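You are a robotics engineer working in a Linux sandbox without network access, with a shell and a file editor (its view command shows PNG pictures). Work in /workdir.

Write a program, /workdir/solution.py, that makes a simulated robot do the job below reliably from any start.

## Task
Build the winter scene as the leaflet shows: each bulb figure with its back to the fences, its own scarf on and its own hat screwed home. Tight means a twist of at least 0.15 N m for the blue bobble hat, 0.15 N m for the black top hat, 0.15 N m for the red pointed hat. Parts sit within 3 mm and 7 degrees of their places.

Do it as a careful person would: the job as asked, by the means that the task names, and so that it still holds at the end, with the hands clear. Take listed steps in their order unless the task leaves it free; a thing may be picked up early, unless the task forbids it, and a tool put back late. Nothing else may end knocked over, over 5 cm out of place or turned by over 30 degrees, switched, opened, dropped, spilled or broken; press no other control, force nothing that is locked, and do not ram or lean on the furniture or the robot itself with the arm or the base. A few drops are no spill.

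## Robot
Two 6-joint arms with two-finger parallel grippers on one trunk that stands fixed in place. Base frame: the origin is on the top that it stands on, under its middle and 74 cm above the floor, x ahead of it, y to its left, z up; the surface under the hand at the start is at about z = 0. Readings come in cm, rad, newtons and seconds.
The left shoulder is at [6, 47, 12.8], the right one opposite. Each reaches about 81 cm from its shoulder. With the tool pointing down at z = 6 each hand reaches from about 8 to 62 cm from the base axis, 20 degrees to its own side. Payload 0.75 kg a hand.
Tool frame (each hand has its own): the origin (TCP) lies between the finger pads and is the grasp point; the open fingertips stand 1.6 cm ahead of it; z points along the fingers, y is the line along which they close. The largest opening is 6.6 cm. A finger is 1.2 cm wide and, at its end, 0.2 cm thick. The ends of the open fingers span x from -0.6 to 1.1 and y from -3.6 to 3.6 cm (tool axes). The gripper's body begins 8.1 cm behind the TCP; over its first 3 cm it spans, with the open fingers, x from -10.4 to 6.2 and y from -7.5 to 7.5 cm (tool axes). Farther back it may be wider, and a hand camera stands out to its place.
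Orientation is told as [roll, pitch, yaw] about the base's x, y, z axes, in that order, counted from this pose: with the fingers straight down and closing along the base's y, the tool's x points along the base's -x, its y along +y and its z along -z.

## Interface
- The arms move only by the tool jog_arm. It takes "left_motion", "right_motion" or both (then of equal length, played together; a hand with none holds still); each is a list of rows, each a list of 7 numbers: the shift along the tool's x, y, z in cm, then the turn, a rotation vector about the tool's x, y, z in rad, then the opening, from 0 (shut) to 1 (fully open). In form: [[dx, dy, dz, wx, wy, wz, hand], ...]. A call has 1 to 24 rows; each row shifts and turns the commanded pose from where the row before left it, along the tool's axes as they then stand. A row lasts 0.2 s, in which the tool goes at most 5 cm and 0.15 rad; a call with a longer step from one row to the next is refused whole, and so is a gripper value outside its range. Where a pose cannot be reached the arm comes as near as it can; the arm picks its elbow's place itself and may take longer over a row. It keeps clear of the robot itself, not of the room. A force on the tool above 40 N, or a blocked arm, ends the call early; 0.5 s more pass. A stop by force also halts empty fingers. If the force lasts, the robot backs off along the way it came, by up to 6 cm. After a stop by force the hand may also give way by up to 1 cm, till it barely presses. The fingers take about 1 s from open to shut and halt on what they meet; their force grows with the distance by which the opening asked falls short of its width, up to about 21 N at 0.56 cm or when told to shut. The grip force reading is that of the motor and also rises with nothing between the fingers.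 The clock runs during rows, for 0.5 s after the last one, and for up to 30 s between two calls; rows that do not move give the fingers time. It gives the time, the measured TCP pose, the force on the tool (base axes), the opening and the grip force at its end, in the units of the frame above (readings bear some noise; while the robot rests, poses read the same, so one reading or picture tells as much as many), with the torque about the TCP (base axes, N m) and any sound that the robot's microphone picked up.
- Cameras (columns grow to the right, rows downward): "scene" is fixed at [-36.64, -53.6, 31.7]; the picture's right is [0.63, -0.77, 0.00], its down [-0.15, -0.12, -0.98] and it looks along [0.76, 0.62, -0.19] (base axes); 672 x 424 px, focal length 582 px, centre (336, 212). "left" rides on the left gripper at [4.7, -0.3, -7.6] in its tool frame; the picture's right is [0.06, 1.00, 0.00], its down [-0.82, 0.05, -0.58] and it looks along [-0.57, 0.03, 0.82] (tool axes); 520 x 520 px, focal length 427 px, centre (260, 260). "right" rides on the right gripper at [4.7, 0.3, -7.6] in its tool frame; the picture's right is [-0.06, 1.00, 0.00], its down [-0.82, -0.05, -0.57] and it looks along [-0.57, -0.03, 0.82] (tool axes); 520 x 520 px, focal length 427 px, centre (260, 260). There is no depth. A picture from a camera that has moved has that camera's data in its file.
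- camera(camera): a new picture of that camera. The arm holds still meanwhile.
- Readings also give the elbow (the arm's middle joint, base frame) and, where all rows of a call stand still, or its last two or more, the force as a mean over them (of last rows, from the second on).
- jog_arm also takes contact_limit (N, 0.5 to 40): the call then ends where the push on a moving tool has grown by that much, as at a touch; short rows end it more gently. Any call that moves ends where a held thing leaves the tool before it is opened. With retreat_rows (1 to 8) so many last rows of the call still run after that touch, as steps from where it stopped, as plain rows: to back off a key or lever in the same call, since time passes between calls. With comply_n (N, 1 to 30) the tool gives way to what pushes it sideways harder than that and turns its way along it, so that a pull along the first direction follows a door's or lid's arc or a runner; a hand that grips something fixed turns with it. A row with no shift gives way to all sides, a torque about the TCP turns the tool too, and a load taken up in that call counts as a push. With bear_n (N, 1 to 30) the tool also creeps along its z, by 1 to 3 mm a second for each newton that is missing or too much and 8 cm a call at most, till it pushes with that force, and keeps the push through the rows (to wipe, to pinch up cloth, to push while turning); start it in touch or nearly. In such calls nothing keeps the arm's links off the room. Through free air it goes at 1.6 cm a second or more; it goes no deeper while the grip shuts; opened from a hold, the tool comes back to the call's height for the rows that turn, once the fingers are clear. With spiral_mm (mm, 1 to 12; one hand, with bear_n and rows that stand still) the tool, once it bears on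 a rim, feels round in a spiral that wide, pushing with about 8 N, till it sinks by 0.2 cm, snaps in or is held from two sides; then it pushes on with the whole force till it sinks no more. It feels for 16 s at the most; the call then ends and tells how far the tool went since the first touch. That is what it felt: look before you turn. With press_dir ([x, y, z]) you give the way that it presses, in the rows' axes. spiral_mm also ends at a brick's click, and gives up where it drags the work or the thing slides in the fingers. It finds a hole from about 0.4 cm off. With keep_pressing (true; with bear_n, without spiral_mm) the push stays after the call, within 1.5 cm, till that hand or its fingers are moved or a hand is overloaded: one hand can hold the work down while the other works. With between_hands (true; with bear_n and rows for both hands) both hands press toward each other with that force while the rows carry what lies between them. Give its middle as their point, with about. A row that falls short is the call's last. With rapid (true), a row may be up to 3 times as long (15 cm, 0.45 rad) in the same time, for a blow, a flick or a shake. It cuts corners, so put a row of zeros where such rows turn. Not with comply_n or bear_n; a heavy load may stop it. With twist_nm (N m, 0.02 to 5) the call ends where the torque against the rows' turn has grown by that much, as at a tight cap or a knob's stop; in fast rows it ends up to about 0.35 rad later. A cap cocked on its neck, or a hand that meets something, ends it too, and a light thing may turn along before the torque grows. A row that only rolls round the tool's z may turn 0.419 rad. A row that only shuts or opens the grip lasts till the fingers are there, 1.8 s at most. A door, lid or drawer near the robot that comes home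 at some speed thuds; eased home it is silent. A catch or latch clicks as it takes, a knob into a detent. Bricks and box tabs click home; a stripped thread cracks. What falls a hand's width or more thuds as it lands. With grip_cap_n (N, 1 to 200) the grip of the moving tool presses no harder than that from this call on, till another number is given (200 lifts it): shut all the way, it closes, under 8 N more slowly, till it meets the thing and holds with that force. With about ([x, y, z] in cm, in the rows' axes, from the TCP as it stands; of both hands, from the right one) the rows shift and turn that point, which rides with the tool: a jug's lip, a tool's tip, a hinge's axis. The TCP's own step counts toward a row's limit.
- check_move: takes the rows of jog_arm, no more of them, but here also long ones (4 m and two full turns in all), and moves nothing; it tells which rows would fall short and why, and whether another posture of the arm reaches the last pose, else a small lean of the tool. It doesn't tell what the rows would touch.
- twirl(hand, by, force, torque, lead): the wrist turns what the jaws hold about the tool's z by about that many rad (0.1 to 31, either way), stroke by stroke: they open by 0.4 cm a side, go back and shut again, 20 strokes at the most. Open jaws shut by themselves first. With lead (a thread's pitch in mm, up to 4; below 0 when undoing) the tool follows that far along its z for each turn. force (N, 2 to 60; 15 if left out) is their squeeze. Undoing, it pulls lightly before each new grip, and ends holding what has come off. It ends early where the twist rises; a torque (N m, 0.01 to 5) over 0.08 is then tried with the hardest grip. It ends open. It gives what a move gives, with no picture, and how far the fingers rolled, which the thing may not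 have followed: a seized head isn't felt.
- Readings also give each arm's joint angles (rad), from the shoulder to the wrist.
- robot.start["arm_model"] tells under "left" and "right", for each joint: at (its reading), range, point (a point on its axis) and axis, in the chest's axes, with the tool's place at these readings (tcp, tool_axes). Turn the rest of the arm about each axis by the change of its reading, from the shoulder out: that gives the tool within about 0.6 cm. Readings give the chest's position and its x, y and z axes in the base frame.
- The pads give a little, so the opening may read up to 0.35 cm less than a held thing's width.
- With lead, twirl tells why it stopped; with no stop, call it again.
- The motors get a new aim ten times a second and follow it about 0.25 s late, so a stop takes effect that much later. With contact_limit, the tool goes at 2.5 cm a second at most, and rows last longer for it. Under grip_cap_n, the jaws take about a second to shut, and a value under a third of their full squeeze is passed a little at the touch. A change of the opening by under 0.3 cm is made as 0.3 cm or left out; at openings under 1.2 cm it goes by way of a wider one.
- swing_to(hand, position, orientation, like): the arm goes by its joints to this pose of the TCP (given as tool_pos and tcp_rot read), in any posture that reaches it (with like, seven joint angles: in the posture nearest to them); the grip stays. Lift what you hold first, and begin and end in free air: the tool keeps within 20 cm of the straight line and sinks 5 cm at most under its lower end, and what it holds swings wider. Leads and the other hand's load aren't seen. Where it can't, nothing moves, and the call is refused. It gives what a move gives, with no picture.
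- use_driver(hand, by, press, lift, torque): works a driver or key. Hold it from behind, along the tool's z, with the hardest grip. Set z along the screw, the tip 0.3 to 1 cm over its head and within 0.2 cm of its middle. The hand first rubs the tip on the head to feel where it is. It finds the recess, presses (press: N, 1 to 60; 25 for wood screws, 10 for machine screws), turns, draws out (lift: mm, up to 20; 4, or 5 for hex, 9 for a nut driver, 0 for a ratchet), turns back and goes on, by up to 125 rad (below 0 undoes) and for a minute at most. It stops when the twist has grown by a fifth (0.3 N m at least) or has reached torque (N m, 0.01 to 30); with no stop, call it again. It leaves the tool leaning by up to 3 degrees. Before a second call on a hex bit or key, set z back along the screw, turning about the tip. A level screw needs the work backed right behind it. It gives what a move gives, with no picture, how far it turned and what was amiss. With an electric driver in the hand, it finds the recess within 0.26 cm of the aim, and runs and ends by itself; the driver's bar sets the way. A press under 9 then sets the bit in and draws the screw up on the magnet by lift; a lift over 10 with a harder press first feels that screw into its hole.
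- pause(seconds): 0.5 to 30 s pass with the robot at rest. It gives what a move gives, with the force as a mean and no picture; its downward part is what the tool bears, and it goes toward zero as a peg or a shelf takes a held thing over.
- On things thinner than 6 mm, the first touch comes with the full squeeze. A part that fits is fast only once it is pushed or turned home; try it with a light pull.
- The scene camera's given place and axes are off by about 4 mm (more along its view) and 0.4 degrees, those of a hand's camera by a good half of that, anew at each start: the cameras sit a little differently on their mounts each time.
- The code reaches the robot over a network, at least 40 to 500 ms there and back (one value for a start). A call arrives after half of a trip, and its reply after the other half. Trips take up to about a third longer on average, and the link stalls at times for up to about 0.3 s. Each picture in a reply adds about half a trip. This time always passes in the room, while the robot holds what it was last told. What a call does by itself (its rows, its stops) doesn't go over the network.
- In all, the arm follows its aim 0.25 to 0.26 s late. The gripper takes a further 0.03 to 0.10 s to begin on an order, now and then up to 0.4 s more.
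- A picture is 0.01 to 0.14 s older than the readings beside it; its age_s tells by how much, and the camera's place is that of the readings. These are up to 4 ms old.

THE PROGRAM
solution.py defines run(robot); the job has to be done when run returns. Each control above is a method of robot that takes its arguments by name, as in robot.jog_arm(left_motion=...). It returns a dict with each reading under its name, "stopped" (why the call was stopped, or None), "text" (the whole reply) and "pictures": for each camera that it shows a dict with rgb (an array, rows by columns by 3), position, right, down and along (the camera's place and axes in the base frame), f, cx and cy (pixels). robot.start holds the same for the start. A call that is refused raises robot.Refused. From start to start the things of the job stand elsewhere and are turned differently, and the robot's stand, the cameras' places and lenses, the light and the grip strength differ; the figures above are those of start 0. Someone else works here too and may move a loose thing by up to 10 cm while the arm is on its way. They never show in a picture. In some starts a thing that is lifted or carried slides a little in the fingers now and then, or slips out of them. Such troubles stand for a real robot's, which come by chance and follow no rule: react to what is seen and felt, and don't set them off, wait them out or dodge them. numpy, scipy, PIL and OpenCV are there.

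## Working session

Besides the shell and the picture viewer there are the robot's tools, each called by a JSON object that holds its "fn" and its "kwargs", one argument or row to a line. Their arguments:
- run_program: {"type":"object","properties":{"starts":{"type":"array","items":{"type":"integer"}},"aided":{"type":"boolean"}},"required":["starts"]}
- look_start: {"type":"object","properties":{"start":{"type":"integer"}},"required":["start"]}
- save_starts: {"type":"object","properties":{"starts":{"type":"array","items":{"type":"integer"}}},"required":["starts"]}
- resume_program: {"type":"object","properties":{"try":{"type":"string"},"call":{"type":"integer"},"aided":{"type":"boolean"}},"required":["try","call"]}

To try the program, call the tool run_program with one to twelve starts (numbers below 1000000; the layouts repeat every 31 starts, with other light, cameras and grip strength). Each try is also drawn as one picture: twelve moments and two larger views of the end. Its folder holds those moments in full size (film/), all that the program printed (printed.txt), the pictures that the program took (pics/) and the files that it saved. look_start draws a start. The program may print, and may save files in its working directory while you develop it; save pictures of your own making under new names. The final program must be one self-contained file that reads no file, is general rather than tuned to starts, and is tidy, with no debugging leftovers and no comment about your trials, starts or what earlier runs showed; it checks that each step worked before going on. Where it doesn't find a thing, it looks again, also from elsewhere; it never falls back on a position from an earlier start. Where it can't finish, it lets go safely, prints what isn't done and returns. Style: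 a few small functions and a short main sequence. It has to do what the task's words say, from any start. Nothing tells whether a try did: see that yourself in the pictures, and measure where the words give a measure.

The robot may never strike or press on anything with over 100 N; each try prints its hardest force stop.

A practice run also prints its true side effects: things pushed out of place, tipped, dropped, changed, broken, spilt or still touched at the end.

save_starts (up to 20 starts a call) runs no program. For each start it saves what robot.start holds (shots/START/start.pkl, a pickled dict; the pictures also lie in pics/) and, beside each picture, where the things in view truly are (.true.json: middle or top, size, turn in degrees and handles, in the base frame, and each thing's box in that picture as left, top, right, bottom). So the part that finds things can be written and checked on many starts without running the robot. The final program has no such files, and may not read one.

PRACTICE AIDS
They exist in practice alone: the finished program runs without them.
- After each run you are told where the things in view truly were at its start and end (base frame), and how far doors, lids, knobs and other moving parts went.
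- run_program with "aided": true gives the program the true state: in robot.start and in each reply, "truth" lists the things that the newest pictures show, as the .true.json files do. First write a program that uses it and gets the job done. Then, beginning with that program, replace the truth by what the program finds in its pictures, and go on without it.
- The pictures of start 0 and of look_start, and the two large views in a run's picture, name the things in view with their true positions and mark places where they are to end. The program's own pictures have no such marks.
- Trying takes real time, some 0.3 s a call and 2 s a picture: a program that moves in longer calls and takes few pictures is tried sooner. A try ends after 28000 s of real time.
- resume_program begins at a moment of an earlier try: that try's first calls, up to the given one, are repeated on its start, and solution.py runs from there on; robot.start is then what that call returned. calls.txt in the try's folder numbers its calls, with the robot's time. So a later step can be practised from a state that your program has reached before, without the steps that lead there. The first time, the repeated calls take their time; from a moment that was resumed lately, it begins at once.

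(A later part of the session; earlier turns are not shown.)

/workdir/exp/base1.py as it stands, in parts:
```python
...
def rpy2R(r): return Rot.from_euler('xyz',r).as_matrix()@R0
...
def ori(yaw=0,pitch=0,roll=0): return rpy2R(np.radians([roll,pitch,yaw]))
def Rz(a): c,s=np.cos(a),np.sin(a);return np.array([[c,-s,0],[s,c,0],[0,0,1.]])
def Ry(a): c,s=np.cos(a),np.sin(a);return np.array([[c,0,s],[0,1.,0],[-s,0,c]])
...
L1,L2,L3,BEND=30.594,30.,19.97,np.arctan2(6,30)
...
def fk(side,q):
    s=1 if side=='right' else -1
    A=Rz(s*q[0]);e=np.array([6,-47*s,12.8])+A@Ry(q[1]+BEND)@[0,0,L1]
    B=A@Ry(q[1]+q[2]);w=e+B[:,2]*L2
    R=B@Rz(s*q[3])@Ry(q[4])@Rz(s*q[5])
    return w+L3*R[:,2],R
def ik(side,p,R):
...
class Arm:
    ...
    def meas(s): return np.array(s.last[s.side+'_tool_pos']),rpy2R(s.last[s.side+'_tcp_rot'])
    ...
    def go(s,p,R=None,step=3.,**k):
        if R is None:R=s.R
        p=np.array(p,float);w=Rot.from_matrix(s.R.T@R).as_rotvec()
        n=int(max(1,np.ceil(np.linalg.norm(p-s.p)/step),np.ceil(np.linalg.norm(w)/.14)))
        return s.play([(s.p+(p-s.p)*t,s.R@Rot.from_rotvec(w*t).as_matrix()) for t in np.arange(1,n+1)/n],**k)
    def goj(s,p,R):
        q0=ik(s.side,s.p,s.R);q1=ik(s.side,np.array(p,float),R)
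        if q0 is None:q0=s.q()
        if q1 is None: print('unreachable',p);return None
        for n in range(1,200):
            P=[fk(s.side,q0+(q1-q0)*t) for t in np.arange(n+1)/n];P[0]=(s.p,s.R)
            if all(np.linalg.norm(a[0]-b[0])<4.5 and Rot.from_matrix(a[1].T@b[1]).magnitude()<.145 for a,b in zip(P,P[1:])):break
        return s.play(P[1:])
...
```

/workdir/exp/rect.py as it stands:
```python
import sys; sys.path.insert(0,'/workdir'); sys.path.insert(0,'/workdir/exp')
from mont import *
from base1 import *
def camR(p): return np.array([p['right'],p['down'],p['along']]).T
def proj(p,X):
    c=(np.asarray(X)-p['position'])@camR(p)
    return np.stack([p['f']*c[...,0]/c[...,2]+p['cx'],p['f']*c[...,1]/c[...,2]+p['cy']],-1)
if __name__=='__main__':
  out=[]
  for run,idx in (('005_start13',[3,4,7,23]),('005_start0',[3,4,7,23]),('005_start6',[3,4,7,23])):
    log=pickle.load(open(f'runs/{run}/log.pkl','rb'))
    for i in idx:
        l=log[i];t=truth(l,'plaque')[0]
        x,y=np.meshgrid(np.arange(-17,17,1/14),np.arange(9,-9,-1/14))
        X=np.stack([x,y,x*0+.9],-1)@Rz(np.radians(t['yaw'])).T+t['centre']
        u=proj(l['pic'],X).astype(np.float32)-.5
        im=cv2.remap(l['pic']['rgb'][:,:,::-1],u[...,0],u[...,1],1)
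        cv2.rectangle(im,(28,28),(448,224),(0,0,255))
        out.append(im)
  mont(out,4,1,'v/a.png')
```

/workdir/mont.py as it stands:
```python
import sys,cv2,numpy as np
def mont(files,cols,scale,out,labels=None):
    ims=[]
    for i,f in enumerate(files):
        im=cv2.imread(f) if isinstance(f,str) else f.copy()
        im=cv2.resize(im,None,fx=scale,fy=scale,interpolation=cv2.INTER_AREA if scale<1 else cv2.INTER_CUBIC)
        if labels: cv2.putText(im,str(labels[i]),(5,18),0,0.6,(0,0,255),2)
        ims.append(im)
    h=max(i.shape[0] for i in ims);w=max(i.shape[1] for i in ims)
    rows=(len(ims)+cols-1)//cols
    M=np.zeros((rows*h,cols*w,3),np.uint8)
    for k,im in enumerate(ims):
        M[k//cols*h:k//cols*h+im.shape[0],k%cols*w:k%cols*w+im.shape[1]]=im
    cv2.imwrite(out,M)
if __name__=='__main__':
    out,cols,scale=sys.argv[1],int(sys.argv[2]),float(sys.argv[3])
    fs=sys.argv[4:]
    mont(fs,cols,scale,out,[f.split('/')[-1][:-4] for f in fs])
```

```bash
cd /workdir; echo $PYTHONPATH; time python3 exp/pfit.py 005_start13 005_start0 005_start6
```

```text
005_start13 left 22 [ 8.9800e+00 -2.7870e+00  1.4380e+00  1.6960e+00  7.6900e+00  4.9910e+00
  2.6900e-01  1.2483e+01  3.9930e+00  3.9800e-01  3.0000e-03 -1.0000e-03] 0.097
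005_start13 right 22 [ 8.9820e+00 -2.7900e+00  1.4390e+00  1.6970e+00  7.6850e+00  4.9920e+00
  2.6200e-01  1.2474e+01  3.9930e+00  3.9800e-01 -1.0000e-03 -2.0000e-03] 0.086
005_start0 left 22 [ 8.9870e+00 -2.7910e+00  1.4460e+00  1.6970e+00  7.6910e+00  4.9930e+00
  2.8100e-01  1.2489e+01  3.9960e+00  4.1300e-01 -0.0000e+00 -1.0000e-03] 0.081
005_start0 right 22 [ 8.9880e+00 -2.7960e+00  1.4460e+00  1.6980e+00  7.6900e+00  4.9910e+00
  2.7500e-01  1.2486e+01  3.9960e+00  4.1000e-01 -1.0000e-03 -2.0000e-03] 0.074
005_start6 left 22 [ 8.9860e+00 -2.7910e+00  1.4450e+00  1.6970e+00  7.6910e+00  4.9900e+00
  2.7900e-01  1.2487e+01  3.9950e+00  4.1100e-01  1.0000e-03 -2.0000e-03] 0.073
005_start6 right 22 [ 8.9740e+00 -2.7890e+00  1.4310e+00  1.6950e+00  7.6780e+00  4.9860e+00
  2.5900e-01  1.2468e+01  3.9910e+00  3.9000e-01 -2.0000e-03 -5.0000e-03] 0.104
real	1m13.984s
user	1m19.800s
sys	0m0.349s
```

```bash
cd /workdir; cat > exp/emod.py <<'E'
from rect import *
from scipy.optimize import least_squares
np.set_printoptions(precision=2,suppress=True,linewidth=170)
def frames(side,q):
    s=1 if side=='right' else -1
    sh=np.array([6,-47*s,12.8]);A=Rz(s*q[0]);e=sh+A@Ry(q[1]+BEND)@[0,0,L1]
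    B=A@Ry(q[1]+q[2]);w=e+B[:,2]*L2;C=B@Rz(s*q[3]);D=C@Ry(q[4]);R=D@Rz(s*q[5])
    ax=np.array([[0,0,s],A[:,1],A[:,1],s*B[:,2],C[:,1],s*D[:,2]]);pt=np.array([sh,sh,e,w,w,w])
    return ax,pt,w+L3*R[:,2],R
def grav(side,q):
    ax,pt,p,R=frames(side,q);sh,e,w=pt[0],pt[2],pt[3]
    ms=[((sh+e)/2+(e-sh)*.2,.8,1),((e+w)/2,.75,2),(w+R[:,2]*9,.75,4)]
    return np.array([sum(ax[j]@np.cross(c-pt[j],[0,0,-m*9.81])/100 for c,m,k in ms if k>=j or k==4) for j in range(6)])
def load(run,side):
    log=[l for l in pickle.load(open(f'runs/{run}/fit.pkl','rb')) if l['side']==side]
    D=[]
    for l in log:
        f=l['fit'];t=l['tp'];Rw=Rz(np.radians(t['yaw']))
        q=np.delete(l['read'][side+'_joint angles'],2)
        p=np.array(l['read'][side+'_tool_pos']);R=rpy2R(l['read'][side+'_tcp_rot'])
        qc=ik(side,*l['cmd'])
        D.append(dict(q=q,p=p,R=R,pc=l['cam']['position'],Rc=camR(l['cam']),tp=Rw@f['pc']+[*t['centre'][:2],0],tR=Rw@f['Rc'],sd=f['sd'],c=np.array([*t['centre'][:2],0]),lag=(qc-q) if qc is not None else q*0,F=l['read'][side+'_force'],T=l['read'][side+'_ft_torque']))
    return D
if __name__=='__main__':
 for run in sys.argv[1:]:
  for side in('left','right'):
    D=load(run,side)
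    for d in D:d['g']=grav(side,d['q']);d['fr']=frames(side,d['q'])
    print(run,side,'fk err',np.abs([fk(side,d['q'])[0]-d['p'] for d in D]).max(0),'sd',np.median([d['sd'] for d in D],0)*[57,57,57,1,1,1])
    def res(x,mode):
        out=[]
        for d in D:
            dq=x[:6].copy()
            if 'g' in mode:dq+=x[15:21]*d['g']
            if 'b' in mode:dq+=x[21:27]*np.tanh(d['lag']/.002)
            if 's' in mode:dq+=x[27:33]*d['q']
            p0,R0_=fk(side,d['q']);p1,R1=fk(side,d['q']+dq)
            lp=R0_.T@(d['pc']-p0)+x[6:9];lR=Rot.from_rotvec(x[9:12]).as_matrix()@R0_.T@d['Rc']
            W=Rz(x[12]);tp=W@(d['tp']-d['c'])+d['c']+[x[13],x[14],0]
            out.append(np.r_[p1+R1@lp-tp,np.degrees(Rot.from_matrix(R1@lR@(W@d['tR']).T).as_rotvec())*.5])
        return np.r_[np.ravel(out),x[6:9]/.2*.1,x[9:12]/.005*.1,x[12]/.005*.1,x[13:15]/.03*.1,x[15:]*.1]
    for mode in('','g','b','s','gb'):
        r=least_squares(res,np.zeros(33),args=(mode,))
        e=r.fun[:6*len(D)].reshape(-1,6)
        print('  ',mode.ljust(2),'rms',e.std(0)*[1,1,1,2,2,2],'dq',np.degrees(r.x[:6]),'cam',r.x[6:9],np.degrees(r.x[9:12]),np.degrees(r.x[15:21]) if 'g' in mode else '',np.degrees(r.x[21:27]) if 'b' in mode else '')
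E
python3 exp/emod.py 005_start13 005_start0 005_start6
```

```text
005_start13 left fk err [0.06 0.05 0.07] sd [0.13 0.07 0.03 0.04 0.06 0.03]
      rms [0.07 0.07 0.05 0.2  0.08 0.08] dq [ 0.35  0.16 -0.28 -1.38  0.3   0.12] cam [ 0.22  0.15 -0.27] [-0.12  0.19 -0.03]  
   g  rms [0.07 0.07 0.04 0.17 0.08 0.08] dq [ 0.34  0.44 -1.47 -1.37  0.31  0.08] cam [ 0.22  0.15 -0.28] [-0.14  0.21 -0.03] [ 0.   -0.03  0.34  0.18 -0.28  0.  ] 
   b  rms [0.07 0.07 0.05 0.19 0.09 0.08] dq [ 0.35  0.16 -0.25 -1.36  0.31  0.12] cam [ 0.22  0.15 -0.28] [-0.11  0.19 -0.03]  [-0.03 -0.01 -0.03 -0.03  0.05 -0.  ]
   s  rms [0.06 0.07 0.05 0.15 0.08 0.11] dq [ 0.62  0.31 -0.53 -1.37  0.22  0.13] cam [ 0.23  0.14 -0.31] [-0.13  0.21 -0.03]  
   gb rms [0.07 0.07 0.04 0.16 0.09 0.08] dq [ 0.34  0.44 -1.38 -1.36  0.31  0.08] cam [ 0.22  0.15 -0.29] [-0.13  0.21 -0.03] [ 0.   -0.03  0.32  0.17 -0.25  0.  ] [-0.04  0.   -0.01 -0.02  0.04 -0.  ]
005_start13 right fk err [0.08 0.08 0.12] sd [0.11 0.06 0.03 0.04 0.06 0.03]
      rms [0.08 0.09 0.22 0.35 0.14 0.03] dq [ 0.28 -0.58  0.79  1.08 -2.21  5.88] cam [-0.16  0.03  0.04] [ 0.2  -0.09  0.02]  
   g  rms [0.1  0.12 0.17 0.31 0.13 0.03] dq [ 0.28 -2.38 -3.82  1.08 -2.    5.92] cam [-0.15  0.03  0.1 ] [ 0.2  -0.05  0.02] [ 0.    0.24  1.33  0.24 -0.63  0.  ] 
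   b  rms [0.08 0.09 0.21 0.34 0.14 0.04] dq [ 0.28 -0.57  0.79  1.08 -2.19  5.88] cam [-0.15  0.03  0.03] [ 0.19 -0.09  0.02]  [0.   0.05 0.03 0.01 0.07 0.02]
   s  rms [0.05 0.08 0.2  0.33 0.14 0.1 ] dq [-0.96 -1.41  0.18  1.04 -1.27  5.93] cam [-0.25  0.06  0.54] [ 0.17 -0.08  0.01]  
   gb rms [0.1  0.13 0.15 0.29 0.13 0.04] dq [ 0.27 -2.71 -4.6   1.09 -1.95  5.91] cam [-0.14  0.03  0.11] [ 0.18 -0.04  0.02] [ 0.    0.29  1.55  0.28 -0.66 -0.  ] [0.   0.12 0.06 0.01 0.05 0.01]
005_start0 left fk err [0.08 0.07 0.09] sd [0.1  0.06 0.02 0.03 0.05 0.02]
      rms [0.03 0.05 0.04 0.09 0.08 0.06] dq [ 0.8   0.16  0.19 -1.74 -0.79 -1.74] cam [-0.15  0.12  0.41] [ 0.04 -0.07 -0.02]  
   g  rms [0.03 0.05 0.04 0.09 0.07 0.05] dq [ 0.8   0.29  0.4  -1.73 -0.81 -1.74] cam [-0.15  0.12  0.4 ] [ 0.04 -0.08 -0.02] [-0.   -0.02 -0.06  0.03 -0.11  0.  ] 
   b  rms [0.03 0.05 0.04 0.09 0.07 0.05] dq [ 0.8   0.15  0.2  -1.63 -0.8  -1.72] cam [-0.15  0.12  0.41] [ 0.04 -0.06 -0.02]  [-0.   -0.02 -0.02 -0.11 -0.04  0.  ]
   s  rms [0.03 0.05 0.04 0.09 0.07 0.06] dq [ 0.99  0.25  0.43 -1.73 -0.96 -1.74] cam [-0.14  0.12  0.34] [ 0.05 -0.07 -0.02]  
   gb rms [0.04 0.05 0.04 0.08 0.06 0.05] dq [ 0.8   0.29  0.32 -1.71 -0.82 -1.72] cam [-0.15  0.12  0.4 ] [ 0.04 -0.07 -0.02] [ 0.   -0.02 -0.03  0.05 -0.13 -0.  ] [-0.   -0.02 -0.02 -0.03 -0.05  0.  ]
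005_start0 right fk err [0.1  0.06 0.07] sd [0.08 0.06 0.03 0.03 0.04 0.02]
      rms [0.04 0.06 0.07 0.09 0.03 0.04] dq [ 1.37  0.15  0.01 -0.86 -3.31  4.57] cam [-0.07  0.11  0.05] [ 0.18  0.07 -0.02]  
   g  rms [0.04 0.06 0.07 0.09 0.03 0.03] dq [ 1.37 -0.01  0.31 -0.86 -3.34  4.58] cam [-0.07  0.11  0.06] [ 0.18  0.08 -0.02] [-0.    0.02 -0.08  0.1   0.26  0.  ] 
   b  rms [0.04 0.06 0.07 0.09 0.04 0.03] dq [ 1.38  0.15  0.03 -0.86 -3.33  4.59] cam [-0.07  0.11  0.04] [ 0.18  0.07 -0.02]  [ 0.    0.01 -0.01  0.01 -0.   -0.04]
   s  rms [0.03 0.05 0.05 0.1  0.03 0.07] dq [ 1.    0.09  0.59 -0.87 -2.71  4.6 ] cam [-0.08  0.13  0.15] [ 0.16  0.1  -0.03]  
   gb rms [0.04 0.07 0.06 0.1  0.03 0.03] dq [ 1.38 -0.04  0.18 -0.86 -3.35  4.6 ] cam [-0.07  0.11  0.05] [ 0.18  0.08 -0.02] [ 0.    0.02 -0.04  0.07  0.19  0.  ] [ 0.    0.01  0.    0.01 -0.   -0.04]
005_start6 left fk err [0.07 0.08 0.1 ] sd [0.11 0.06 0.02 0.03 0.05 0.02]
      rms [0.04 0.04 0.06 0.08 0.06 0.05] dq [ 2.26  0.73 -0.8  -5.32 -0.34  4.75] cam [ 0.4   0.05 -0.31] [-0.04  0.27 -0.01]  
   g  rms [0.04 0.04 0.06 0.08 0.06 0.05] dq [ 2.26  0.65 -0.48 -5.32 -0.33  4.77] cam [ 0.39  0.04 -0.32] [-0.03  0.24 -0.01] [ 0.    0.01 -0.09 -0.06 -0.27  0.  ] 
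   b  rms [0.04 0.04 0.05 0.09 0.06 0.05] dq [ 2.26  0.73 -0.79 -5.32 -0.34  4.76] cam [ 0.4   0.04 -0.31] [-0.03  0.27 -0.01]  [-0.02 -0.   -0.02  0.01  0.    0.03]
   s  rms [0.04 0.04 0.06 0.08 0.06 0.05] dq [ 2.27  0.62 -1.04 -5.32 -0.69  4.78] cam [ 0.39  0.05 -0.31] [-0.03  0.24 -0.01]  
   gb rms [0.04 0.04 0.05 0.08 0.06 0.05] dq [ 2.26  0.65 -0.52 -5.32 -0.31  4.79] cam [ 0.39  0.04 -0.31] [-0.02  0.24 -0.01] [ 0.    0.01 -0.08 -0.05 -0.35 -0.  ] [-0.02 -0.01 -0.02  0.    0.01  0.02]
005_start6 right fk err [0.07 0.06 0.12] sd [0.13 0.07 0.03 0.04 0.07 0.02]
      rms [0.07 0.09 0.1  0.17 0.11 0.11] dq [-0.93  0.25 -0.37  2.12  1.72  1.53] cam [-0.1  -0.17  0.04] [-0.05  0.13  0.04]  
   g  rms [0.07 0.09 0.1  0.17 0.11 0.11] dq [-0.92  0.44 -0.01  2.12  1.69  1.54] cam [-0.09 -0.17  0.03] [-0.05  0.14  0.04] [-0.   -0.03 -0.11  0.02  0.36  0.  ] 
   b  rms [0.07 0.08 0.09 0.17 0.1  0.11] dq [-0.91  0.24 -0.35  2.25  1.66  1.59] cam [-0.09 -0.17  0.05] [-0.08  0.13  0.04]  [ 0.03 -0.04 -0.08 -0.14 -0.1   0.02]
   s  rms [0.07 0.08 0.09 0.17 0.11 0.1 ] dq [-0.58  0.45  0.12  2.13  1.94  1.53] cam [-0.08 -0.18 -0.07] [-0.04  0.16  0.03]  
   gb rms [0.07 0.08 0.09 0.17 0.1  0.11] dq [-0.91  0.46  0.43  2.24  1.62  1.6 ] cam [-0.09 -0.17  0.04] [-0.07  0.14  0.04] [-0.   -0.03 -0.23  0.05  0.33 -0.  ] [ 0.03 -0.04 -0.08 -0.14 -0.09  0.02]
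```

```bash
cd /workdir; grep -c "short" runs/005_start*/printed.txt; grep -n "short" runs/005_start*/printed.txt | cut -c1-60; python3 - <<'E'
import sys; sys.path.insert(0,'exp')
from emod import *
D=load('005_start6','left')
for a,d in zip(D,D[1:14]):
    ax,pt,p,R=frames('left',d['q'])
    tau=np.array([ax[j]@(np.cross(p-pt[j],d['F'])/100+d['T']) for j in range(6)])
    print(np.sign(d['q']-a['q']).astype(int),np.degrees(d['lag']),tau)
E
```

```text
runs/005_start0/printed.txt:3
runs/005_start13/printed.txt:3
runs/005_start6/printed.txt:1
runs/005_start0/printed.txt:3:right t 4.0 cmd [34.73 -5.29 2
runs/005_start0/printed.txt:30:right t 123.9 cmd [17.93 -1.7
runs/005_start0/printed.txt:41:right t 177.2 cmd [17.56  5.4
runs/005_start13/printed.txt:23:left t 78.2 cmd [25.46  4.18
runs/005_start13/printed.txt:32:right t 124.4 cmd [17.89  5.
runs/005_start13/printed.txt:37:right t 142.7 cmd [18.5   6.
runs/005_start6/printed.txt:16:left t 64.1 cmd [19.09 -4.41 
[ 1  1 -1 -1  1 -1] [ 0.23  0.22 -0.14 -0.26 -0.41 -0.4 ] [-0.85  1.19  3.07  0.09  2.19  0.09]
[-1  1  1  1 -1  1] [-0.46  0.3   0.59  0.45 -0.34  0.29] [ 0.84 -0.28  0.47  0.17  0.67 -0.08]
[ 1  1 -1 -1  1 -1] [ 0.12  0.66 -0.98  0.23  0.24 -0.53] [ 0.16  1.23  3.19 -0.01  2.79  0.1 ]
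[-1 -1  1 -1 -1 -1] [-0.5  -0.97  0.47  0.16 -0.09 -0.79] [ 0.01 -0.66 -3.21  0.12 -2.48  0.1 ]
[ 1 -1  1  1  1  1] [ 0.3  -0.67  0.39  0.27 -0.02  0.61] [-0.29  0.07 -2.54 -0.01 -1.93 -0.09]
[ 1  1 -1 -1  1 -1] [ 0.21  0.13 -0.01  0.01 -0.25 -0.29] [-0.68  1.58  3.42  0.12  2.61  0.08]
[-1 -1  1  1 -1  1] [ 0.1  -1.68  1.7   0.35 -0.99  0.31] [-0.82 -0.88 -3.31  0.05 -2.93 -0.07]
[ 1  1 -1  1 -1  1] [ 0.38 -0.38  1.02  0.12 -0.73  0.04] [ 0.36 -0.05  1.01 -0.15  1.32 -0.1 ]
[ 1  1 -1 -1  1 -1] [ 0.23 -0.59  1.49  0.19 -0.98 -0.01] [-0.32  1.91  3.23  0.12  3.    0.04]
[-1 -1 -1  1  1  1] [-0.2  -1.27  1.14  0.07 -0.7   0.28] [ 0.58  0.93  0.51  0.01  0.   -0.05]
[ 1  1  1 -1  1 -1] [-0.05 -0.01  0.   -0.05  0.04  0.05] [ 0.05 -1.53 -1.21  0.05 -0.39  0.07]
[-1 -1  1  1 -1 -1] [-0.19 -1.61  0.61  0.11 -0.24  0.05] [-0.47 -0.32 -2.66  0.02 -1.96  0.08]
[ 1  1 -1 -1 -1  1] [ 0.23  0.06 -0.98 -0.39  0.04  0.62] [-0.12  1.1   2.89 -0.15  2.2  -0.05]
```

```bash
cd /workdir; cat exp/base1.py > solution.py; cat >> solution.py <<'E'
import sys
def run(robot):
    sys.stdout=open('out.txt','w')
    np.set_printoptions(precision=2,suppress=True,linewidth=170)
    a=Arm(robot,'left');a.quiet=True
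    def rep(tag):
        m,Rm=a.meas();print(tag,'t',a.last['time_s'],'lagq',np.degrees(ik('left',a.p,a.R)-ik('left',m,Rm)),'err',m-a.p,'F',a.last['left_force'],a.last['left_ft_torque'])
    rep('start')
    a.go([30,20,22],ori());rep('home')
    for i in range(8):a.go(a.p+[.1,0,0]);rep('+x')
    for i in range(10):a.go(a.p-[.1,0,0]);rep('-x')
    for i in range(8):a.go(a.p-[0,0,.1]);rep('-z')
    for i in range(10):a.go(a.p+[0,0,.1]);rep('+z')
    for i in range(3):a.last=robot.pause(seconds=2);rep('pause')
    for k in range(3):
        for p,y in(([40,30,25],60),([25,5,15],-80),([30,20,22],0)):
            a.goj(p,ori(y));rep('big')
    q=ik('left',a.p,a.R)
    for s in(1,1,1,-1,-1,-1,-1,-1,-1,1,1,1):
        q=q+s*np.radians(.4);a.go(*fk('left',q));rep('allq%d'%s)
    sys.stdout.flush()
E
```

```text
(no output)
```

{"fn": "run_program", "kwargs": {
  "starts": [6]
}}

```text
start 6: the program ran to its end; ended at 83 s after 61 calls; force stops 0; side effects: none; picture: runs/006_start6/film.png
truly, at the start (base frame, cm): pale blue plaque middle [33.9, -2.6, 0.9], turned 18.0 degrees; penguin bulb middle [44.5, 28.4, 6.6], turned -95.0 degrees; yellow scarf ring middle [31.0, -40.3, 2.0], turned 90.0 degrees; snowman bulb middle [43.9, 20.9, 6.6], turned -5.0 degrees; red scarf ring middle [31.0, -24.7, 2.0], turned 90.0 degrees; elf bulb middle [45.2, 35.9, 6.6], turned -95.0 degrees; purple scarf ring middle [31.0, -32.5, 2.0], turned 90.0 degrees; wooden fir tree middle [37.6, 27.2, 5.7], turned 71.0 degrees; craft stick fence middle [29.1, 35.8, 4.0], turned -95.0 degrees; wooden fir tree middle [34.9, 21.2, 5.7], turned 85.0 degrees; blue bobble hat middle [38.3, -27.6, 3.1], turned 36.0 degrees; black top hat middle [50.8, -39.5, 2.3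], turned -14.0 degrees; red pointed hat middle [50.0, -29.3, 2.0], turned 150.0 degrees; hat board middle [37.0, -32.5, 0.8], turned -90.0 degrees; winter scene leaflet middle [63.0, -2.5, 13.3], turned -90.0 degrees; figure board middle [37.6, 29.0, 1.2], turned -95.0 degrees
truly, at the end (base frame, cm): pale blue plaque middle [33.9, -2.6, 0.9], turned 18.0 degrees; penguin bulb middle [44.5, 28.4, 6.6], turned -95.0 degrees; yellow scarf ring middle [31.0, -40.3, 2.0], turned 90.0 degrees; snowman bulb middle [43.9, 20.9, 6.6], turned -5.0 degrees; red scarf ring middle [31.0, -24.7, 2.0], turned 90.0 degrees; elf bulb middle [45.2, 35.9, 6.6], turned -95.0 degrees; purple scarf ring middle [31.0, -32.5, 2.0], turned 90.0 degrees; wooden fir tree middle [37.6, 27.2, 5.7], turned 71.0 degrees; craft stick fence middle [29.1, 35.8, 4.0], turned -95.0 degrees; wooden fir tree middle [34.9, 21.2, 5.7], turned 85.0 degrees; blue bobble hat middle [38.3, -27.6, 3.1], turned 36.0 degrees; black top hat middle [50.8, -39.5, 2.3], turned -14.0 degrees; red pointed hat middle [50.0, -29.3, 2.0], turned 150.0 degrees; figure board middle [37.6, 29.0, 1.2], turned -95.0 degrees; hat board middle [37.0, -32.5, 0.8], turned -90.0 degrees; winter scene leaflet middle [63.0, -2.5, 13.3], turned -90.0 degrees
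```

```bash
cd /workdir; cat runs/$(ls runs | tail -1)/out.txt
```

```text
start t 0.0 lagq [0. 0. 0. 0. 0. 0.] err [0. 0. 0.] F [-0.4, 0.5, -0.6] [-0.05, 0.01, 0.02]
home t 2.0 lagq [-0.11 -0.44  0.49 -0.25 -0.2  -0.22] err [ 0.   -0.24 -0.02] F [5.4, -5.8, 1.9] [0.1, 0.01, 0.07]
+x t 2.9 lagq [-0.19 -0.15  0.03 -0.17  0.05 -0.19] err [-0.1  -0.16 -0.08] F [2.3, -4.3, 0.1] [-0.05, 0.04, 0.12]
+x t 3.8 lagq [-0.2  -0.02 -0.11 -0.17  0.06 -0.2 ] err [-0.15 -0.11 -0.07] F [1.7, -2.5, -0.6] [-0.05, 0.06, 0.11]
+x t 4.7 lagq [-0.3   0.11 -0.27 -0.17  0.09 -0.29] err [-0.24 -0.1  -0.07] F [0.6, -2.2, -0.4] [-0.07, 0.02, 0.11]
+x t 5.6 lagq [-0.22  0.24 -0.42 -0.25  0.12 -0.1 ] err [-0.27 -0.04 -0.07] F [-1.4, 0.5, -2.1] [-0.09, 0.01, 0.11]
+x t 6.5 lagq [-0.32  0.37 -0.56 -0.25  0.12 -0.2 ] err [-0.36 -0.03 -0.06] F [-1.5, 1.6, -2.6] [-0.1, -0.03, 0.1]
+x t 7.5 lagq [-0.28  0.53 -0.71 -0.32  0.19 -0.16] err [-0.4   0.01 -0.03] F [-3.8, 2.4, -3.3] [-0.01, 0.04, 0.09]
+x t 8.4 lagq [-0.26  0.67 -0.82 -0.24  0.24 -0.14] err [-0.4   0.07  0.  ] F [-2.4, 2.8, -2.9] [-0.03, 0.0, 0.09]
+x t 9.3 lagq [-0.21  0.83 -0.91 -0.19  0.29 -0.2 ] err [-0.39  0.13  0.05] F [-4.9, 4.8, -3.6] [-0.09, -0.02, 0.11]
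-x t 10.2 lagq [-0.08  0.69 -0.7  -0.19  0.23 -0.08] err [-0.28  0.13  0.07] F [-3.2, 3.6, -1.9] [-0.05, 0.03, 0.04]
-x t 11.2 lagq [ 0.04  0.53 -0.49 -0.19  0.17  0.04] err [-0.17  0.12  0.08] F [-1.7, 0.6, -1.1] [-0.03, 0.03, 0.03]
-x t 12.1 lagq [ 0.15  0.4  -0.34 -0.19  0.14  0.16] err [-0.07  0.12  0.08] F [1.2, -0.2, 0.6] [-0.02, 0.05, -0.01]
-x t 13.0 lagq [ 0.28  0.32 -0.23 -0.19  0.13  0.28] err [0.02 0.14 0.08] F [0.6, 0.1, -0.2] [-0.07, 0.0, -0.1]
-x t 14.0 lagq [ 0.39  0.19 -0.06 -0.19  0.08  0.4 ] err [0.12 0.14 0.09] F [3.3, -2.6, 1.6] [-0.06, 0.0, -0.07]
-x t 14.9 lagq [ 0.51  0.06  0.08 -0.19  0.07  0.52] err [0.22 0.14 0.08] F [3.5, -3.4, 2.6] [0.06, 0.09, -0.14]
-x t 15.8 lagq [ 0.44 -0.06  0.15 -0.19  0.12  0.44] err [0.23 0.06 0.04] F [5.3, -3.0, 1.7] [-0.03, 0.01, -0.07]
-x t 16.7 lagq [ 0.58 -0.22  0.32 -0.28  0.03  0.59] err [0.31 0.06 0.03] F [5.5, -5.1, 2.0] [0.01, 0.07, -0.08]
-x t 17.7 lagq [ 0.45 -0.31  0.29 -0.16  0.02  0.46] err [ 0.28  0.03 -0.04] F [5.6, -5.7, 2.1] [-0.02, 0.06, -0.08]
-x t 18.6 lagq [ 0.55 -0.23  0.28 -0.2   0.    0.56] err [0.3  0.08 0.  ] F [5.7, -5.0, 2.1] [-0.03, 0.05, -0.12]
-z t 19.5 lagq [ 0.4  -0.19  0.42 -0.2  -0.18  0.41] err [0.22 0.03 0.1 ] F [5.5, -4.4, 4.1] [0.04, 0.02, -0.13]
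-z t 20.5 lagq [ 0.42 -0.27  0.32 -0.2  -0.08  0.42] err [0.23 0.03 0.  ] F [5.2, -4.7, 2.4] [0.04, 0.08, -0.07]
-z t 21.6 lagq [ 0.39 -0.16  0.16 -0.2   0.06  0.4 ] err [ 0.2   0.04 -0.02] F [5.1, -4.5, 2.5] [0.05, 0.16, -0.07]
-z t 22.6 lagq [ 0.38 -0.17  0.26 -0.2  -0.04  0.39] err [0.2  0.03 0.03] F [5.2, -4.5, 3.2] [0.01, 0.09, -0.09]
-z t 23.5 lagq [ 0.38 -0.11  0.29 -0.2  -0.12  0.39] err [0.18 0.05 0.08] F [5.3, -4.8, 2.7] [0.07, 0.1, -0.07]
-z t 24.4 lagq [ 0.37 -0.12  0.4  -0.2  -0.22  0.38] err [0.18 0.04 0.13] F [4.9, -4.8, 2.4] [0.04, 0.09, -0.12]
-z t 25.3 lagq [ 0.34 -0.05  0.21 -0.23  0.09  0.35] err [0.18 0.   0.08] F [3.8, -4.2, 2.0] [0.05, 0.08, -0.05]
-z t 26.3 lagq [ 0.35 -0.03  0.23 -0.23  0.06  0.36] err [0.18 0.01 0.1 ] F [4.7, -4.6, 2.2] [0.03, 0.11, -0.1]
+z t 27.2 lagq [ 0.35 -0.02  0.02 -0.23  0.25  0.36] err [0.17 0.02 0.  ] F [4.8, -4.2, 2.4] [-0.09, 0.0, -0.08]
+z t 28.1 lagq [ 0.35 -0.03 -0.18 -0.24  0.3   0.36] err [ 0.13  0.06 -0.11] F [3.4, -3.5, 0.4] [-0.11, -0.06, -0.11]
+z t 29.1 lagq [ 0.33 -0.09 -0.28 -0.17  0.21  0.34] err [ 0.1   0.11 -0.2 ] F [2.7, -1.5, -0.8] [-0.05, -0.05, -0.09]
+z t 30.0 lagq [ 0.32 -0.08 -0.46 -0.22  0.19  0.33] err [ 0.03  0.15 -0.29] F [1.2, -1.3, -2.1] [-0.06, -0.04, -0.05]
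+z t 30.9 lagq [ 0.31 -0.05 -0.63 -0.19  0.12  0.32] err [-0.03  0.22 -0.36] F [-1.1, -0.2, -2.9] [-0.08, -0.02, -0.04]
+z t 31.8 lagq [ 0.29 -0.06 -0.73 -0.2   0.07  0.31] err [-0.07  0.25 -0.42] F [-1.9, 1.2, -4.4] [-0.09, -0.04, -0.05]
+z t 32.7 lagq [ 0.3   0.   -0.83 -0.19  0.27  0.31] err [-0.05  0.24 -0.43] F [0.3, 2.3, -4.2] [-0.12, -0.03, -0.04]
+z t 33.7 lagq [ 0.28 -0.05 -0.78 -0.19  0.28  0.29] err [-0.04  0.21 -0.44] F [-0.5, 1.1, -3.0] [-0.1, -0.02, -0.07]
+z t 34.6 lagq [ 0.26 -0.05 -0.91 -0.16  0.29  0.27] err [-0.07  0.24 -0.51] F [0.6, 0.3, -2.9] [-0.1, -0.07, -0.02]
+z t 35.5 lagq [ 0.28  0.01 -0.87 -0.19  0.31  0.29] err [-0.06  0.23 -0.45] F [-1.6, 1.0, -4.7] [-0.1, -0.04, -0.03]
pause t 38.2 lagq [ 0.29  0.05 -0.83 -0.19  0.38  0.3 ] err [-0.03  0.21 -0.4 ] F [-1.4, 1.8, -3.4] [-0.1, -0.04, -0.01]
pause t 40.9 lagq [ 0.28  0.04 -0.67 -0.19  0.23  0.28] err [-0.03  0.2  -0.32] F [-0.5, 0.2, -2.3] [-0.07, 0.0, -0.02]
pause t 43.6 lagq [ 0.24  0.11 -0.65 -0.14  0.26  0.25] err [-0.03  0.19 -0.27] F [0.5, 0.1, -2.0] [-0.08, -0.07, -0.05]
big t 46.0 lagq [ 0.2   0.56 -0.71 -0.7   0.21  0.96] err [-0.28  0.02 -0.  ] F [-6.7, 2.3, -4.3] [-0.06, -0.07, -0.13]
big t 50.1 lagq [ 0.11  0.89 -0.99  0.25  0.28 -0.45] err [0.02 0.39 0.2 ] F [-3.2, 7.4, -1.7] [0.11, 0.01, 0.11]
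big t 52.8 lagq [-0.17 -0.18  0.06 -0.15  0.29  0.64] err [-0.02 -0.22 -0.08] F [4.8, -5.7, 2.5] [0.01, 0.13, -0.09]
big t 55.4 lagq [ 0.04  0.68 -0.77 -0.65  0.27  0.68] err [-0.34 -0.05  0.05] F [-6.2, 3.1, -3.9] [-0.01, -0.08, -0.09]
big t 59.5 lagq [ 0.11  0.9  -0.91  0.24  0.24 -0.51] err [0.02 0.37 0.25] F [-1.8, 5.7, -1.7] [0.09, 0.03, 0.08]
big t 62.2 lagq [-0.37 -0.25  0.05 -0.03  0.4   0.72] err [-0.05 -0.31 -0.13] F [5.8, -5.4, 3.4] [-0.03, 0.1, -0.07]
big t 64.5 lagq [ 0.12  0.45 -0.53 -0.69  0.03  0.99] err [-0.29 -0.03  0.02] F [-7.1, 2.5, -4.2] [-0.03, -0.08, -0.1]
big t 68.8 lagq [ 0.08  0.81 -0.77  0.22  0.25 -0.48] err [0.02 0.3  0.25] F [-2.3, 5.9, -0.2] [0.12, 0.05, 0.08]
big t 71.6 lagq [-0.17 -0.59  0.42 -0.16  0.17  0.75] err [ 0.08 -0.34 -0.15] F [5.0, -5.8, 2.7] [-0.1, -0.01, -0.07]
allq1 t 72.5 lagq [ 0.21 -0.02  0.03 -0.01  0.45  0.75] err [ 0.21 -0.04 -0.  ] F [4.5, -4.1, 2.7] [-0.03, -0.1, -0.09]
allq1 t 73.4 lagq [ 0.55  0.39  0.02 -0.19  0.43  0.59] err [0.28 0.1  0.25] F [3.3, -1.5, 3.0] [-0.03, -0.11, -0.03]
allq1 t 74.3 lagq [0.48 0.76 0.18 0.06 0.3  0.54] err [0.28 0.15 0.56] F [0.8, -0.1, 1.8] [-0.05, -0.08, -0.12]
allq-1 t 75.3 lagq [ 0.12  0.33 -0.29 -0.4   0.25  0.41] err [-0.09  0.01  0.06] F [-0.1, -1.2, 0.6] [0.02, 0.09, 0.09]
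allq-1 t 76.2 lagq [-0.2  -0.1  -0.64 -0.32  0.24  0.13] err [-0.27 -0.05 -0.39] F [0.0, -1.3, -1.3] [0.01, 0.06, 0.08]
allq-1 t 77.1 lagq [-0.16 -0.51 -0.54 -0.31 -0.15  0.14] err [-0.27 -0.01 -0.6 ] F [-0.8, -0.8, -4.2] [0.03, 0.12, 0.1]
allq-1 t 78.1 lagq [-0.19 -0.5  -0.6  -0.4  -0.1   0.21] err [-0.31 -0.05 -0.64] F [-0.6, -0.1, -2.9] [0.02, 0.09, 0.14]
allq-1 t 79.0 lagq [-0.19 -0.52 -0.5  -0.27 -0.19  0.32] err [-0.26 -0.03 -0.6 ] F [-1.2, -0.5, -3.1] [0.04, 0.09, 0.12]
allq-1 t 79.9 lagq [ 0.06 -0.5  -0.62 -0.68 -0.02  0.47] err [-0.24 -0.04 -0.66] F [-0.5, -0.2, -3.6] [-0.05, 0.03, 0.11]
allq1 t 80.8 lagq [ 0.41  0.09 -0.19 -0.03  0.39  0.76] err [ 0.22  0.13 -0.04] F [1.4, 0.4, 0.1] [-0.01, -0.11, -0.07]
allq1 t 81.8 lagq [ 0.49  0.44  0.26 -0.08  0.19  0.9 ] err [0.26 0.13 0.42] F [1.4, -0.1, 1.8] [-0.03, -0.1, -0.07]
allq1 t 82.8 lagq [ 0.46  0.73  0.03 -0.15  0.42  0.69] err [0.2  0.13 0.48] F [0.7, 1.1, 1.4] [-0.05, -0.04, -0.09]
```

```bash
cd /workdir; python3 - <<'E'
import json,numpy as np,pickle
from mont import *
for s in range(31):
    T=json.load(open(f'shots/{s}/pics/000_scene.true.json'))['things']+json.load(open(f'shots/{s}/pics/000_left.true.json'))['things']+json.load(open(f'shots/{s}/pics/000_right.true.json'))['things']
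    t=[t for t in T if 'plaque' in t['name']][0];a=np.radians(t['yaw']);R=np.array([[np.cos(a),-np.sin(a)],[np.sin(a),np.cos(a)]])
    f=lambda P,y:np.round(np.linalg.norm(np.array(P)@R.T+t['centre'][:2]-[6,y],axis=1)).astype(int)
    B=[[-9,-2.8],[0,-2.8],[9,-2.8]];F=[[-4.7,5],[4.7,5]];Tr=[[-12.5,4],[12.5,4]]
    print(s,t['centre'][:2],t['yaw'],'bulb L',f(B,47),'R',f(B,-47),'fence',f(F,47),'tree',f(Tr,47))
ims=[]
for s in range(31):
    d=pickle.load(open(f'shots/{s}/start.pkl','rb'))
    ims.append(d['pictures']['right']['rgb'][::-1,::-1,::-1][:300,:400].copy())
mont(ims,7,.7,'v/a.png',list(range(31)))
E
```

```text
0 [26.8, 6.3] -8.0 bulb L [44 48 53] R [53 54 57] fence [39 45] tree [36 51]
1 [24.3, 2.2] 169.0 bulb L [52 46 42] R [57 55 55] fence [55 50] tree [59 47]
2 [23.7, -2.2] 13.0 bulb L [55 55 57] R [41 46 52] fence [47 48] tree [48 51]
3 [24.1, 12.6] -7.0 bulb L [37 41 47] R [59 60 62] fence [32 38] tree [30 45]
4 [33.1, 5.4] -156.0 bulb L [49 47 46] R [68 61 54] fence [55 54] tree [57 53]
5 [31.0, 2.9] -172.0 bulb L [52 48 45] R [63 58 54] fence [57 54] tree [60 52]
6 [33.9, -2.6] 18.0 bulb L [59 60 62] R [44 51 58] fence [51 53] tree [52 57]
7 [37.6, 7.6] -94.0 bulb L [42 49 56] R [70 62 54] fence [51 57] tree [45 63]
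8 [28.6, 4.7] 20.0 bulb L [50 51 53] R [48 54 61] fence [43 44] tree [44 48]
9 [25.9, 8.1] 19.0 bulb L [46 46 48] R [51 56 63] fence [38 40] tree [40 43]
10 [29.2, 8.3] -22.0 bulb L [40 47 54] R [58 57 58] fence [38 46] tree [33 54]
11 [28.5, 12.5] -22.0 bulb L [36 43 50] R [62 61 61] fence [35 43] tree [29 50]
12 [34.6, 8.1] -164.0 bulb L [50 46 43] R [70 64 59] fence [55 52] tree [57 49]
13 [32.7, 6.9] 0.0 bulb L [46 51 56] R [54 58 62] fence [41 47] tree [39 53]
14 [25.5, 17.2] -179.0 bulb L [39 33 29] R [73 70 68] fence [42 38] tree [46 35]
15 [33.9, 8.9] -7.0 bulb L [44 49 56] R [57 60 64] fence [40 47] tree [36 54]
16 [29.6, -3.6] -147.0 bulb L [53 53 55] R [59 51 43] fence [60 62] tree [59 63]
17 [26.6, 10.1] -39.0 bulb L [35 43 52] R [62 58 56] fence [36 45] tree [29 53]
18 [27.1, 7.2] 85.0 bulb L [54 47 40] R [51 59 68] fence [47 38] tree [54 33]
19 [25.8, 12.3] -95.0 bulb L [31 38 46] R [71 62 53] fence [40 47] tree [34 53]
20 [25.8, 11.2] 27.0 bulb L [44 44 45] R [53 60 66] fence [36 36] tree [39 39]
21 [26.7, 11.1] 164.0 bulb L [47 40 33] R [66 64 65] fence [48 42] tree [54 37]
22 [26.6, 6.9] -36.0 bulb L [39 46 54] R [58 55 53] fence [39 47] tree [32 55]
23 [33.8, -1.6] -72.0 bulb L [47 55 64] R [58 51 46] fence [53 62] tree [45 69]
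24 [28.3, 4.7] -168.0 bulb L [48 45 43] R [64 59 54] fence [54 52] tree [56 50]
25 [32.0, 8.0] 163.0 bulb L [53 45 38] R [65 64 63] fence [54 47] tree [59 41]
26 [25.9, 8.0] 135.0 bulb L [52 43 34] R [58 61 65] fence [50 41] tree [57 34]
27 [37.6, 7.4] -88.0 bulb L [42 49 57] R [69 61 54] fence [50 57] tree [44 63]
28 [28.9, 0.1] -171.0 bulb L [53 50 48] R [60 55 50] fence [58 56] tree [61 54]
29 [34.1, 9.8] -21.0 bulb L [41 48 56] R [60 61 62] fence [40 48] tree [34 56]
30 [30.1, 9.3] -15.0 bulb L [41 47 53] R [58 58 60] fence [38 45] tree [33 53]
```

View /workdir/v/a.png

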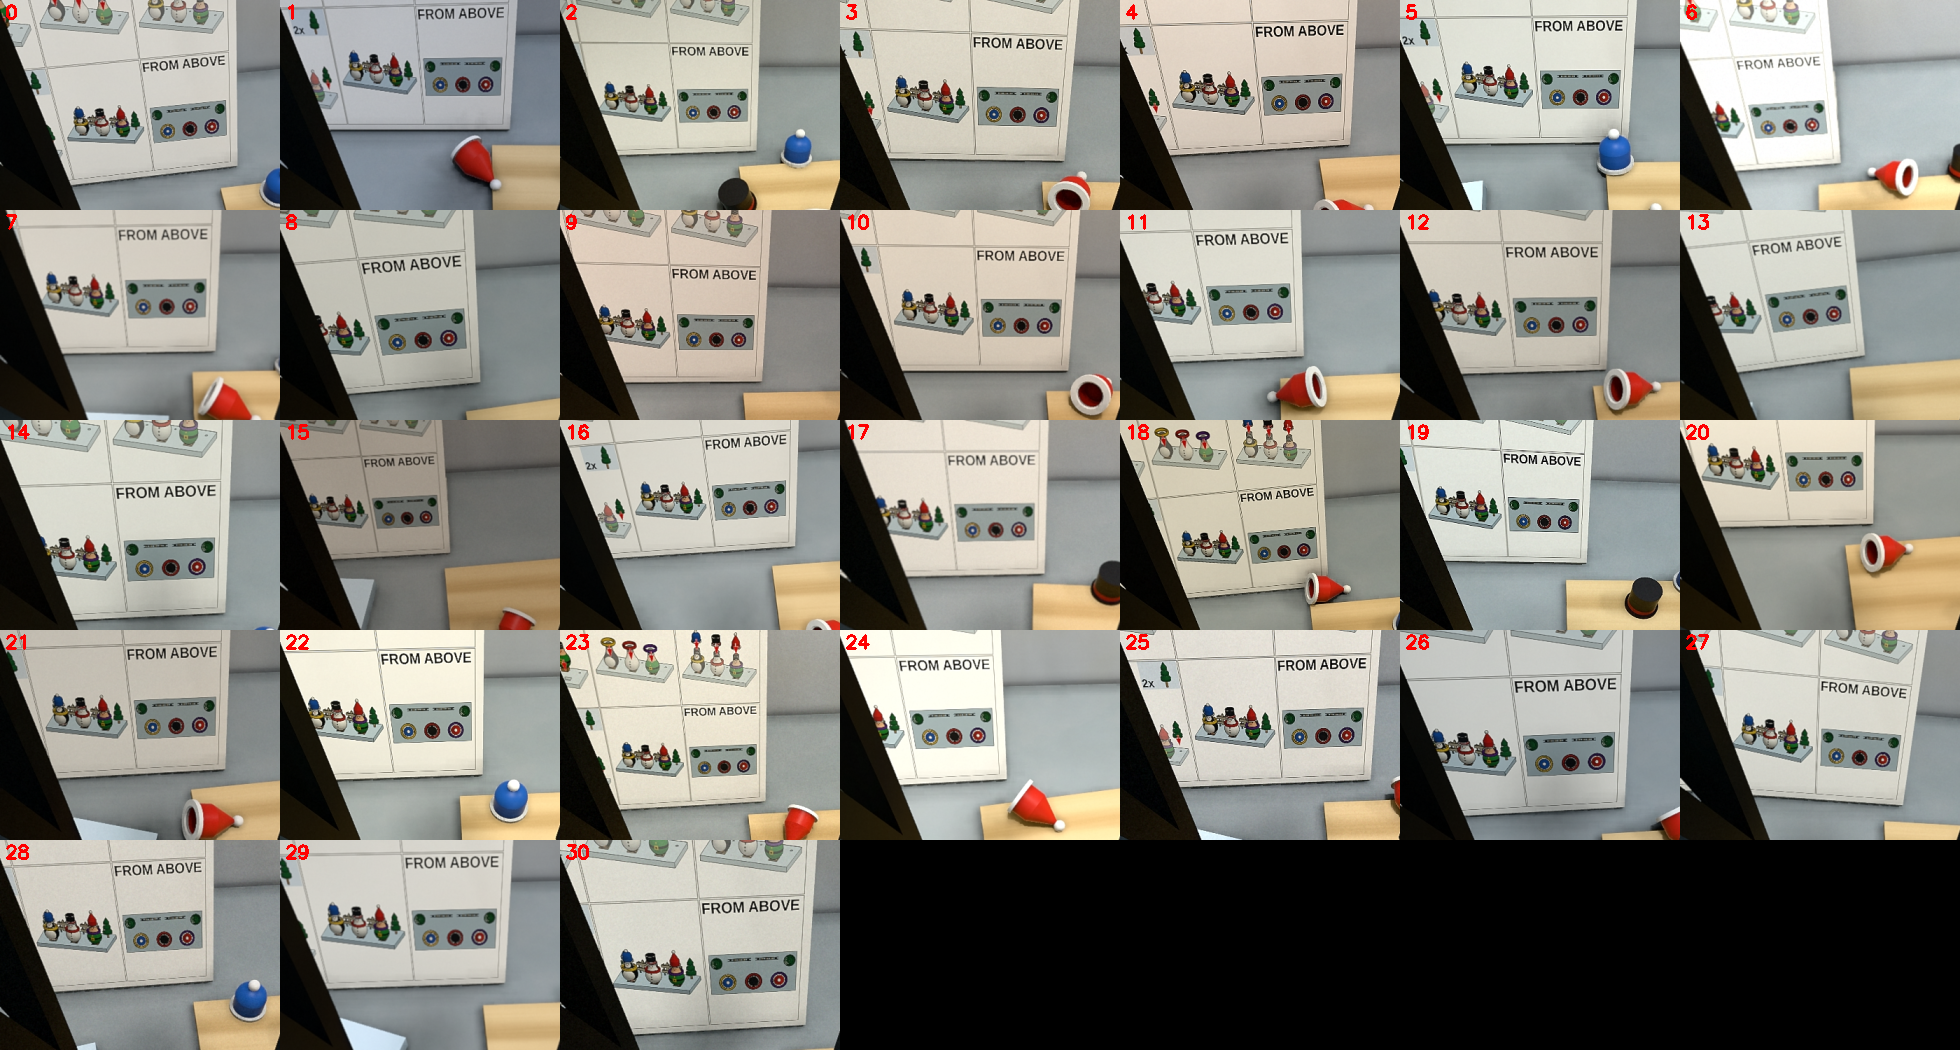

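```bash
cd /workdir; python3 - <<'E'
import sys; sys.path.insert(0,'exp')
from emod import *
import base1
D=[(s,d) for r in('005_start6','005_start0','005_start13') for s in('left','right') for d in load(r,s)]
def res(x):
    base1.L1,base1.L2,base1.L3,base1.BEND=x[:4]
    return np.ravel([base1.fk(s,d['q'])[0]+[x[4],x[5]*(1 if s=='left' else -1),x[6]]-d['p'] for s,d in D])
r=least_squares(res,[30.594,30,19.97,.1974,0,0,0]);np.set_printoptions(precision=4);print(r.x,r.fun.std())
for side in('left','right'):
    print(np.mean([d['R'].T@(d['pc']-d['p']) for s,d in D if s==side],0),np.std([d['R'].T@(d['pc']-d['p']) for s,d in D if s==side],0))
for s in range(0,40,4):
    d=pickle.load(open(f'shots/{s}/start.pkl','rb'));p=d['pictures']['left'];R=rpy2R(d['left_tcp_rot'])
    print(s,p['f'],p['rgb'].shape,R.T@(p['position']-d['left_tool_pos']),R.T@p['along'],d['arm_model']['left']['point'][1])
E
```

```text
[30.5587 29.9729 19.9404  0.1957  0.0273 -0.0472 -0.011 ] 0.02897916277185459
[ 4.7053 -0.2846 -7.552 ] [0.0408 0.0423 0.0412]
[ 4.7033  0.2928 -7.507 ] [0.0916 0.0897 0.0864]
0 426.9 (520, 520, 3) [ 4.7294 -0.2648 -7.5544] [-0.5739  0.032   0.8183] [6.0, 47.0, 0.0]
4 426.9 (520, 520, 3) [ 4.653  -0.264  -7.5212] [-0.5739  0.0347  0.8183] [6.0, 47.0, 0.0]
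8 426.9 (520, 520, 3) [ 4.6901 -0.2935 -7.5491] [-0.5739  0.0339  0.8182] [6.0, 47.0, 0.0]
12 426.9 (520, 520, 3) [ 4.6906 -0.2835 -7.5506] [-0.5757  0.0344  0.817 ] [6.0, 47.0, 0.0]
16 426.9 (520, 520, 3) [ 4.7146 -0.2268 -7.57  ] [-0.5724  0.0321  0.8194] [6.0, 47.0, 0.0]
20 426.9 (520, 520, 3) [ 4.7294 -0.2935 -7.5294] [-0.5724  0.0339  0.8192] [6.0, 47.0, 0.0]
24 426.9 (520, 520, 3) [ 4.7039 -0.2948 -7.541 ] [-0.5727  0.0346  0.819 ] [6.0, 47.0, 0.0]
28 426.9 (520, 520, 3) [ 4.7149 -0.2978 -7.5613] [-0.5733  0.0332  0.8187] [6.0, 47.0, 0.0]
32 426.9 (520, 520, 3) [ 4.7141 -0.2847 -7.5507] [-0.5728  0.0331  0.819 ] [6.0, 47.0, 0.0]
36 426.9 (520, 520, 3) [ 4.7354 -0.3142 -7.5455] [-0.5739  0.0332  0.8183] [6.0, 47.0, 0.0]
```

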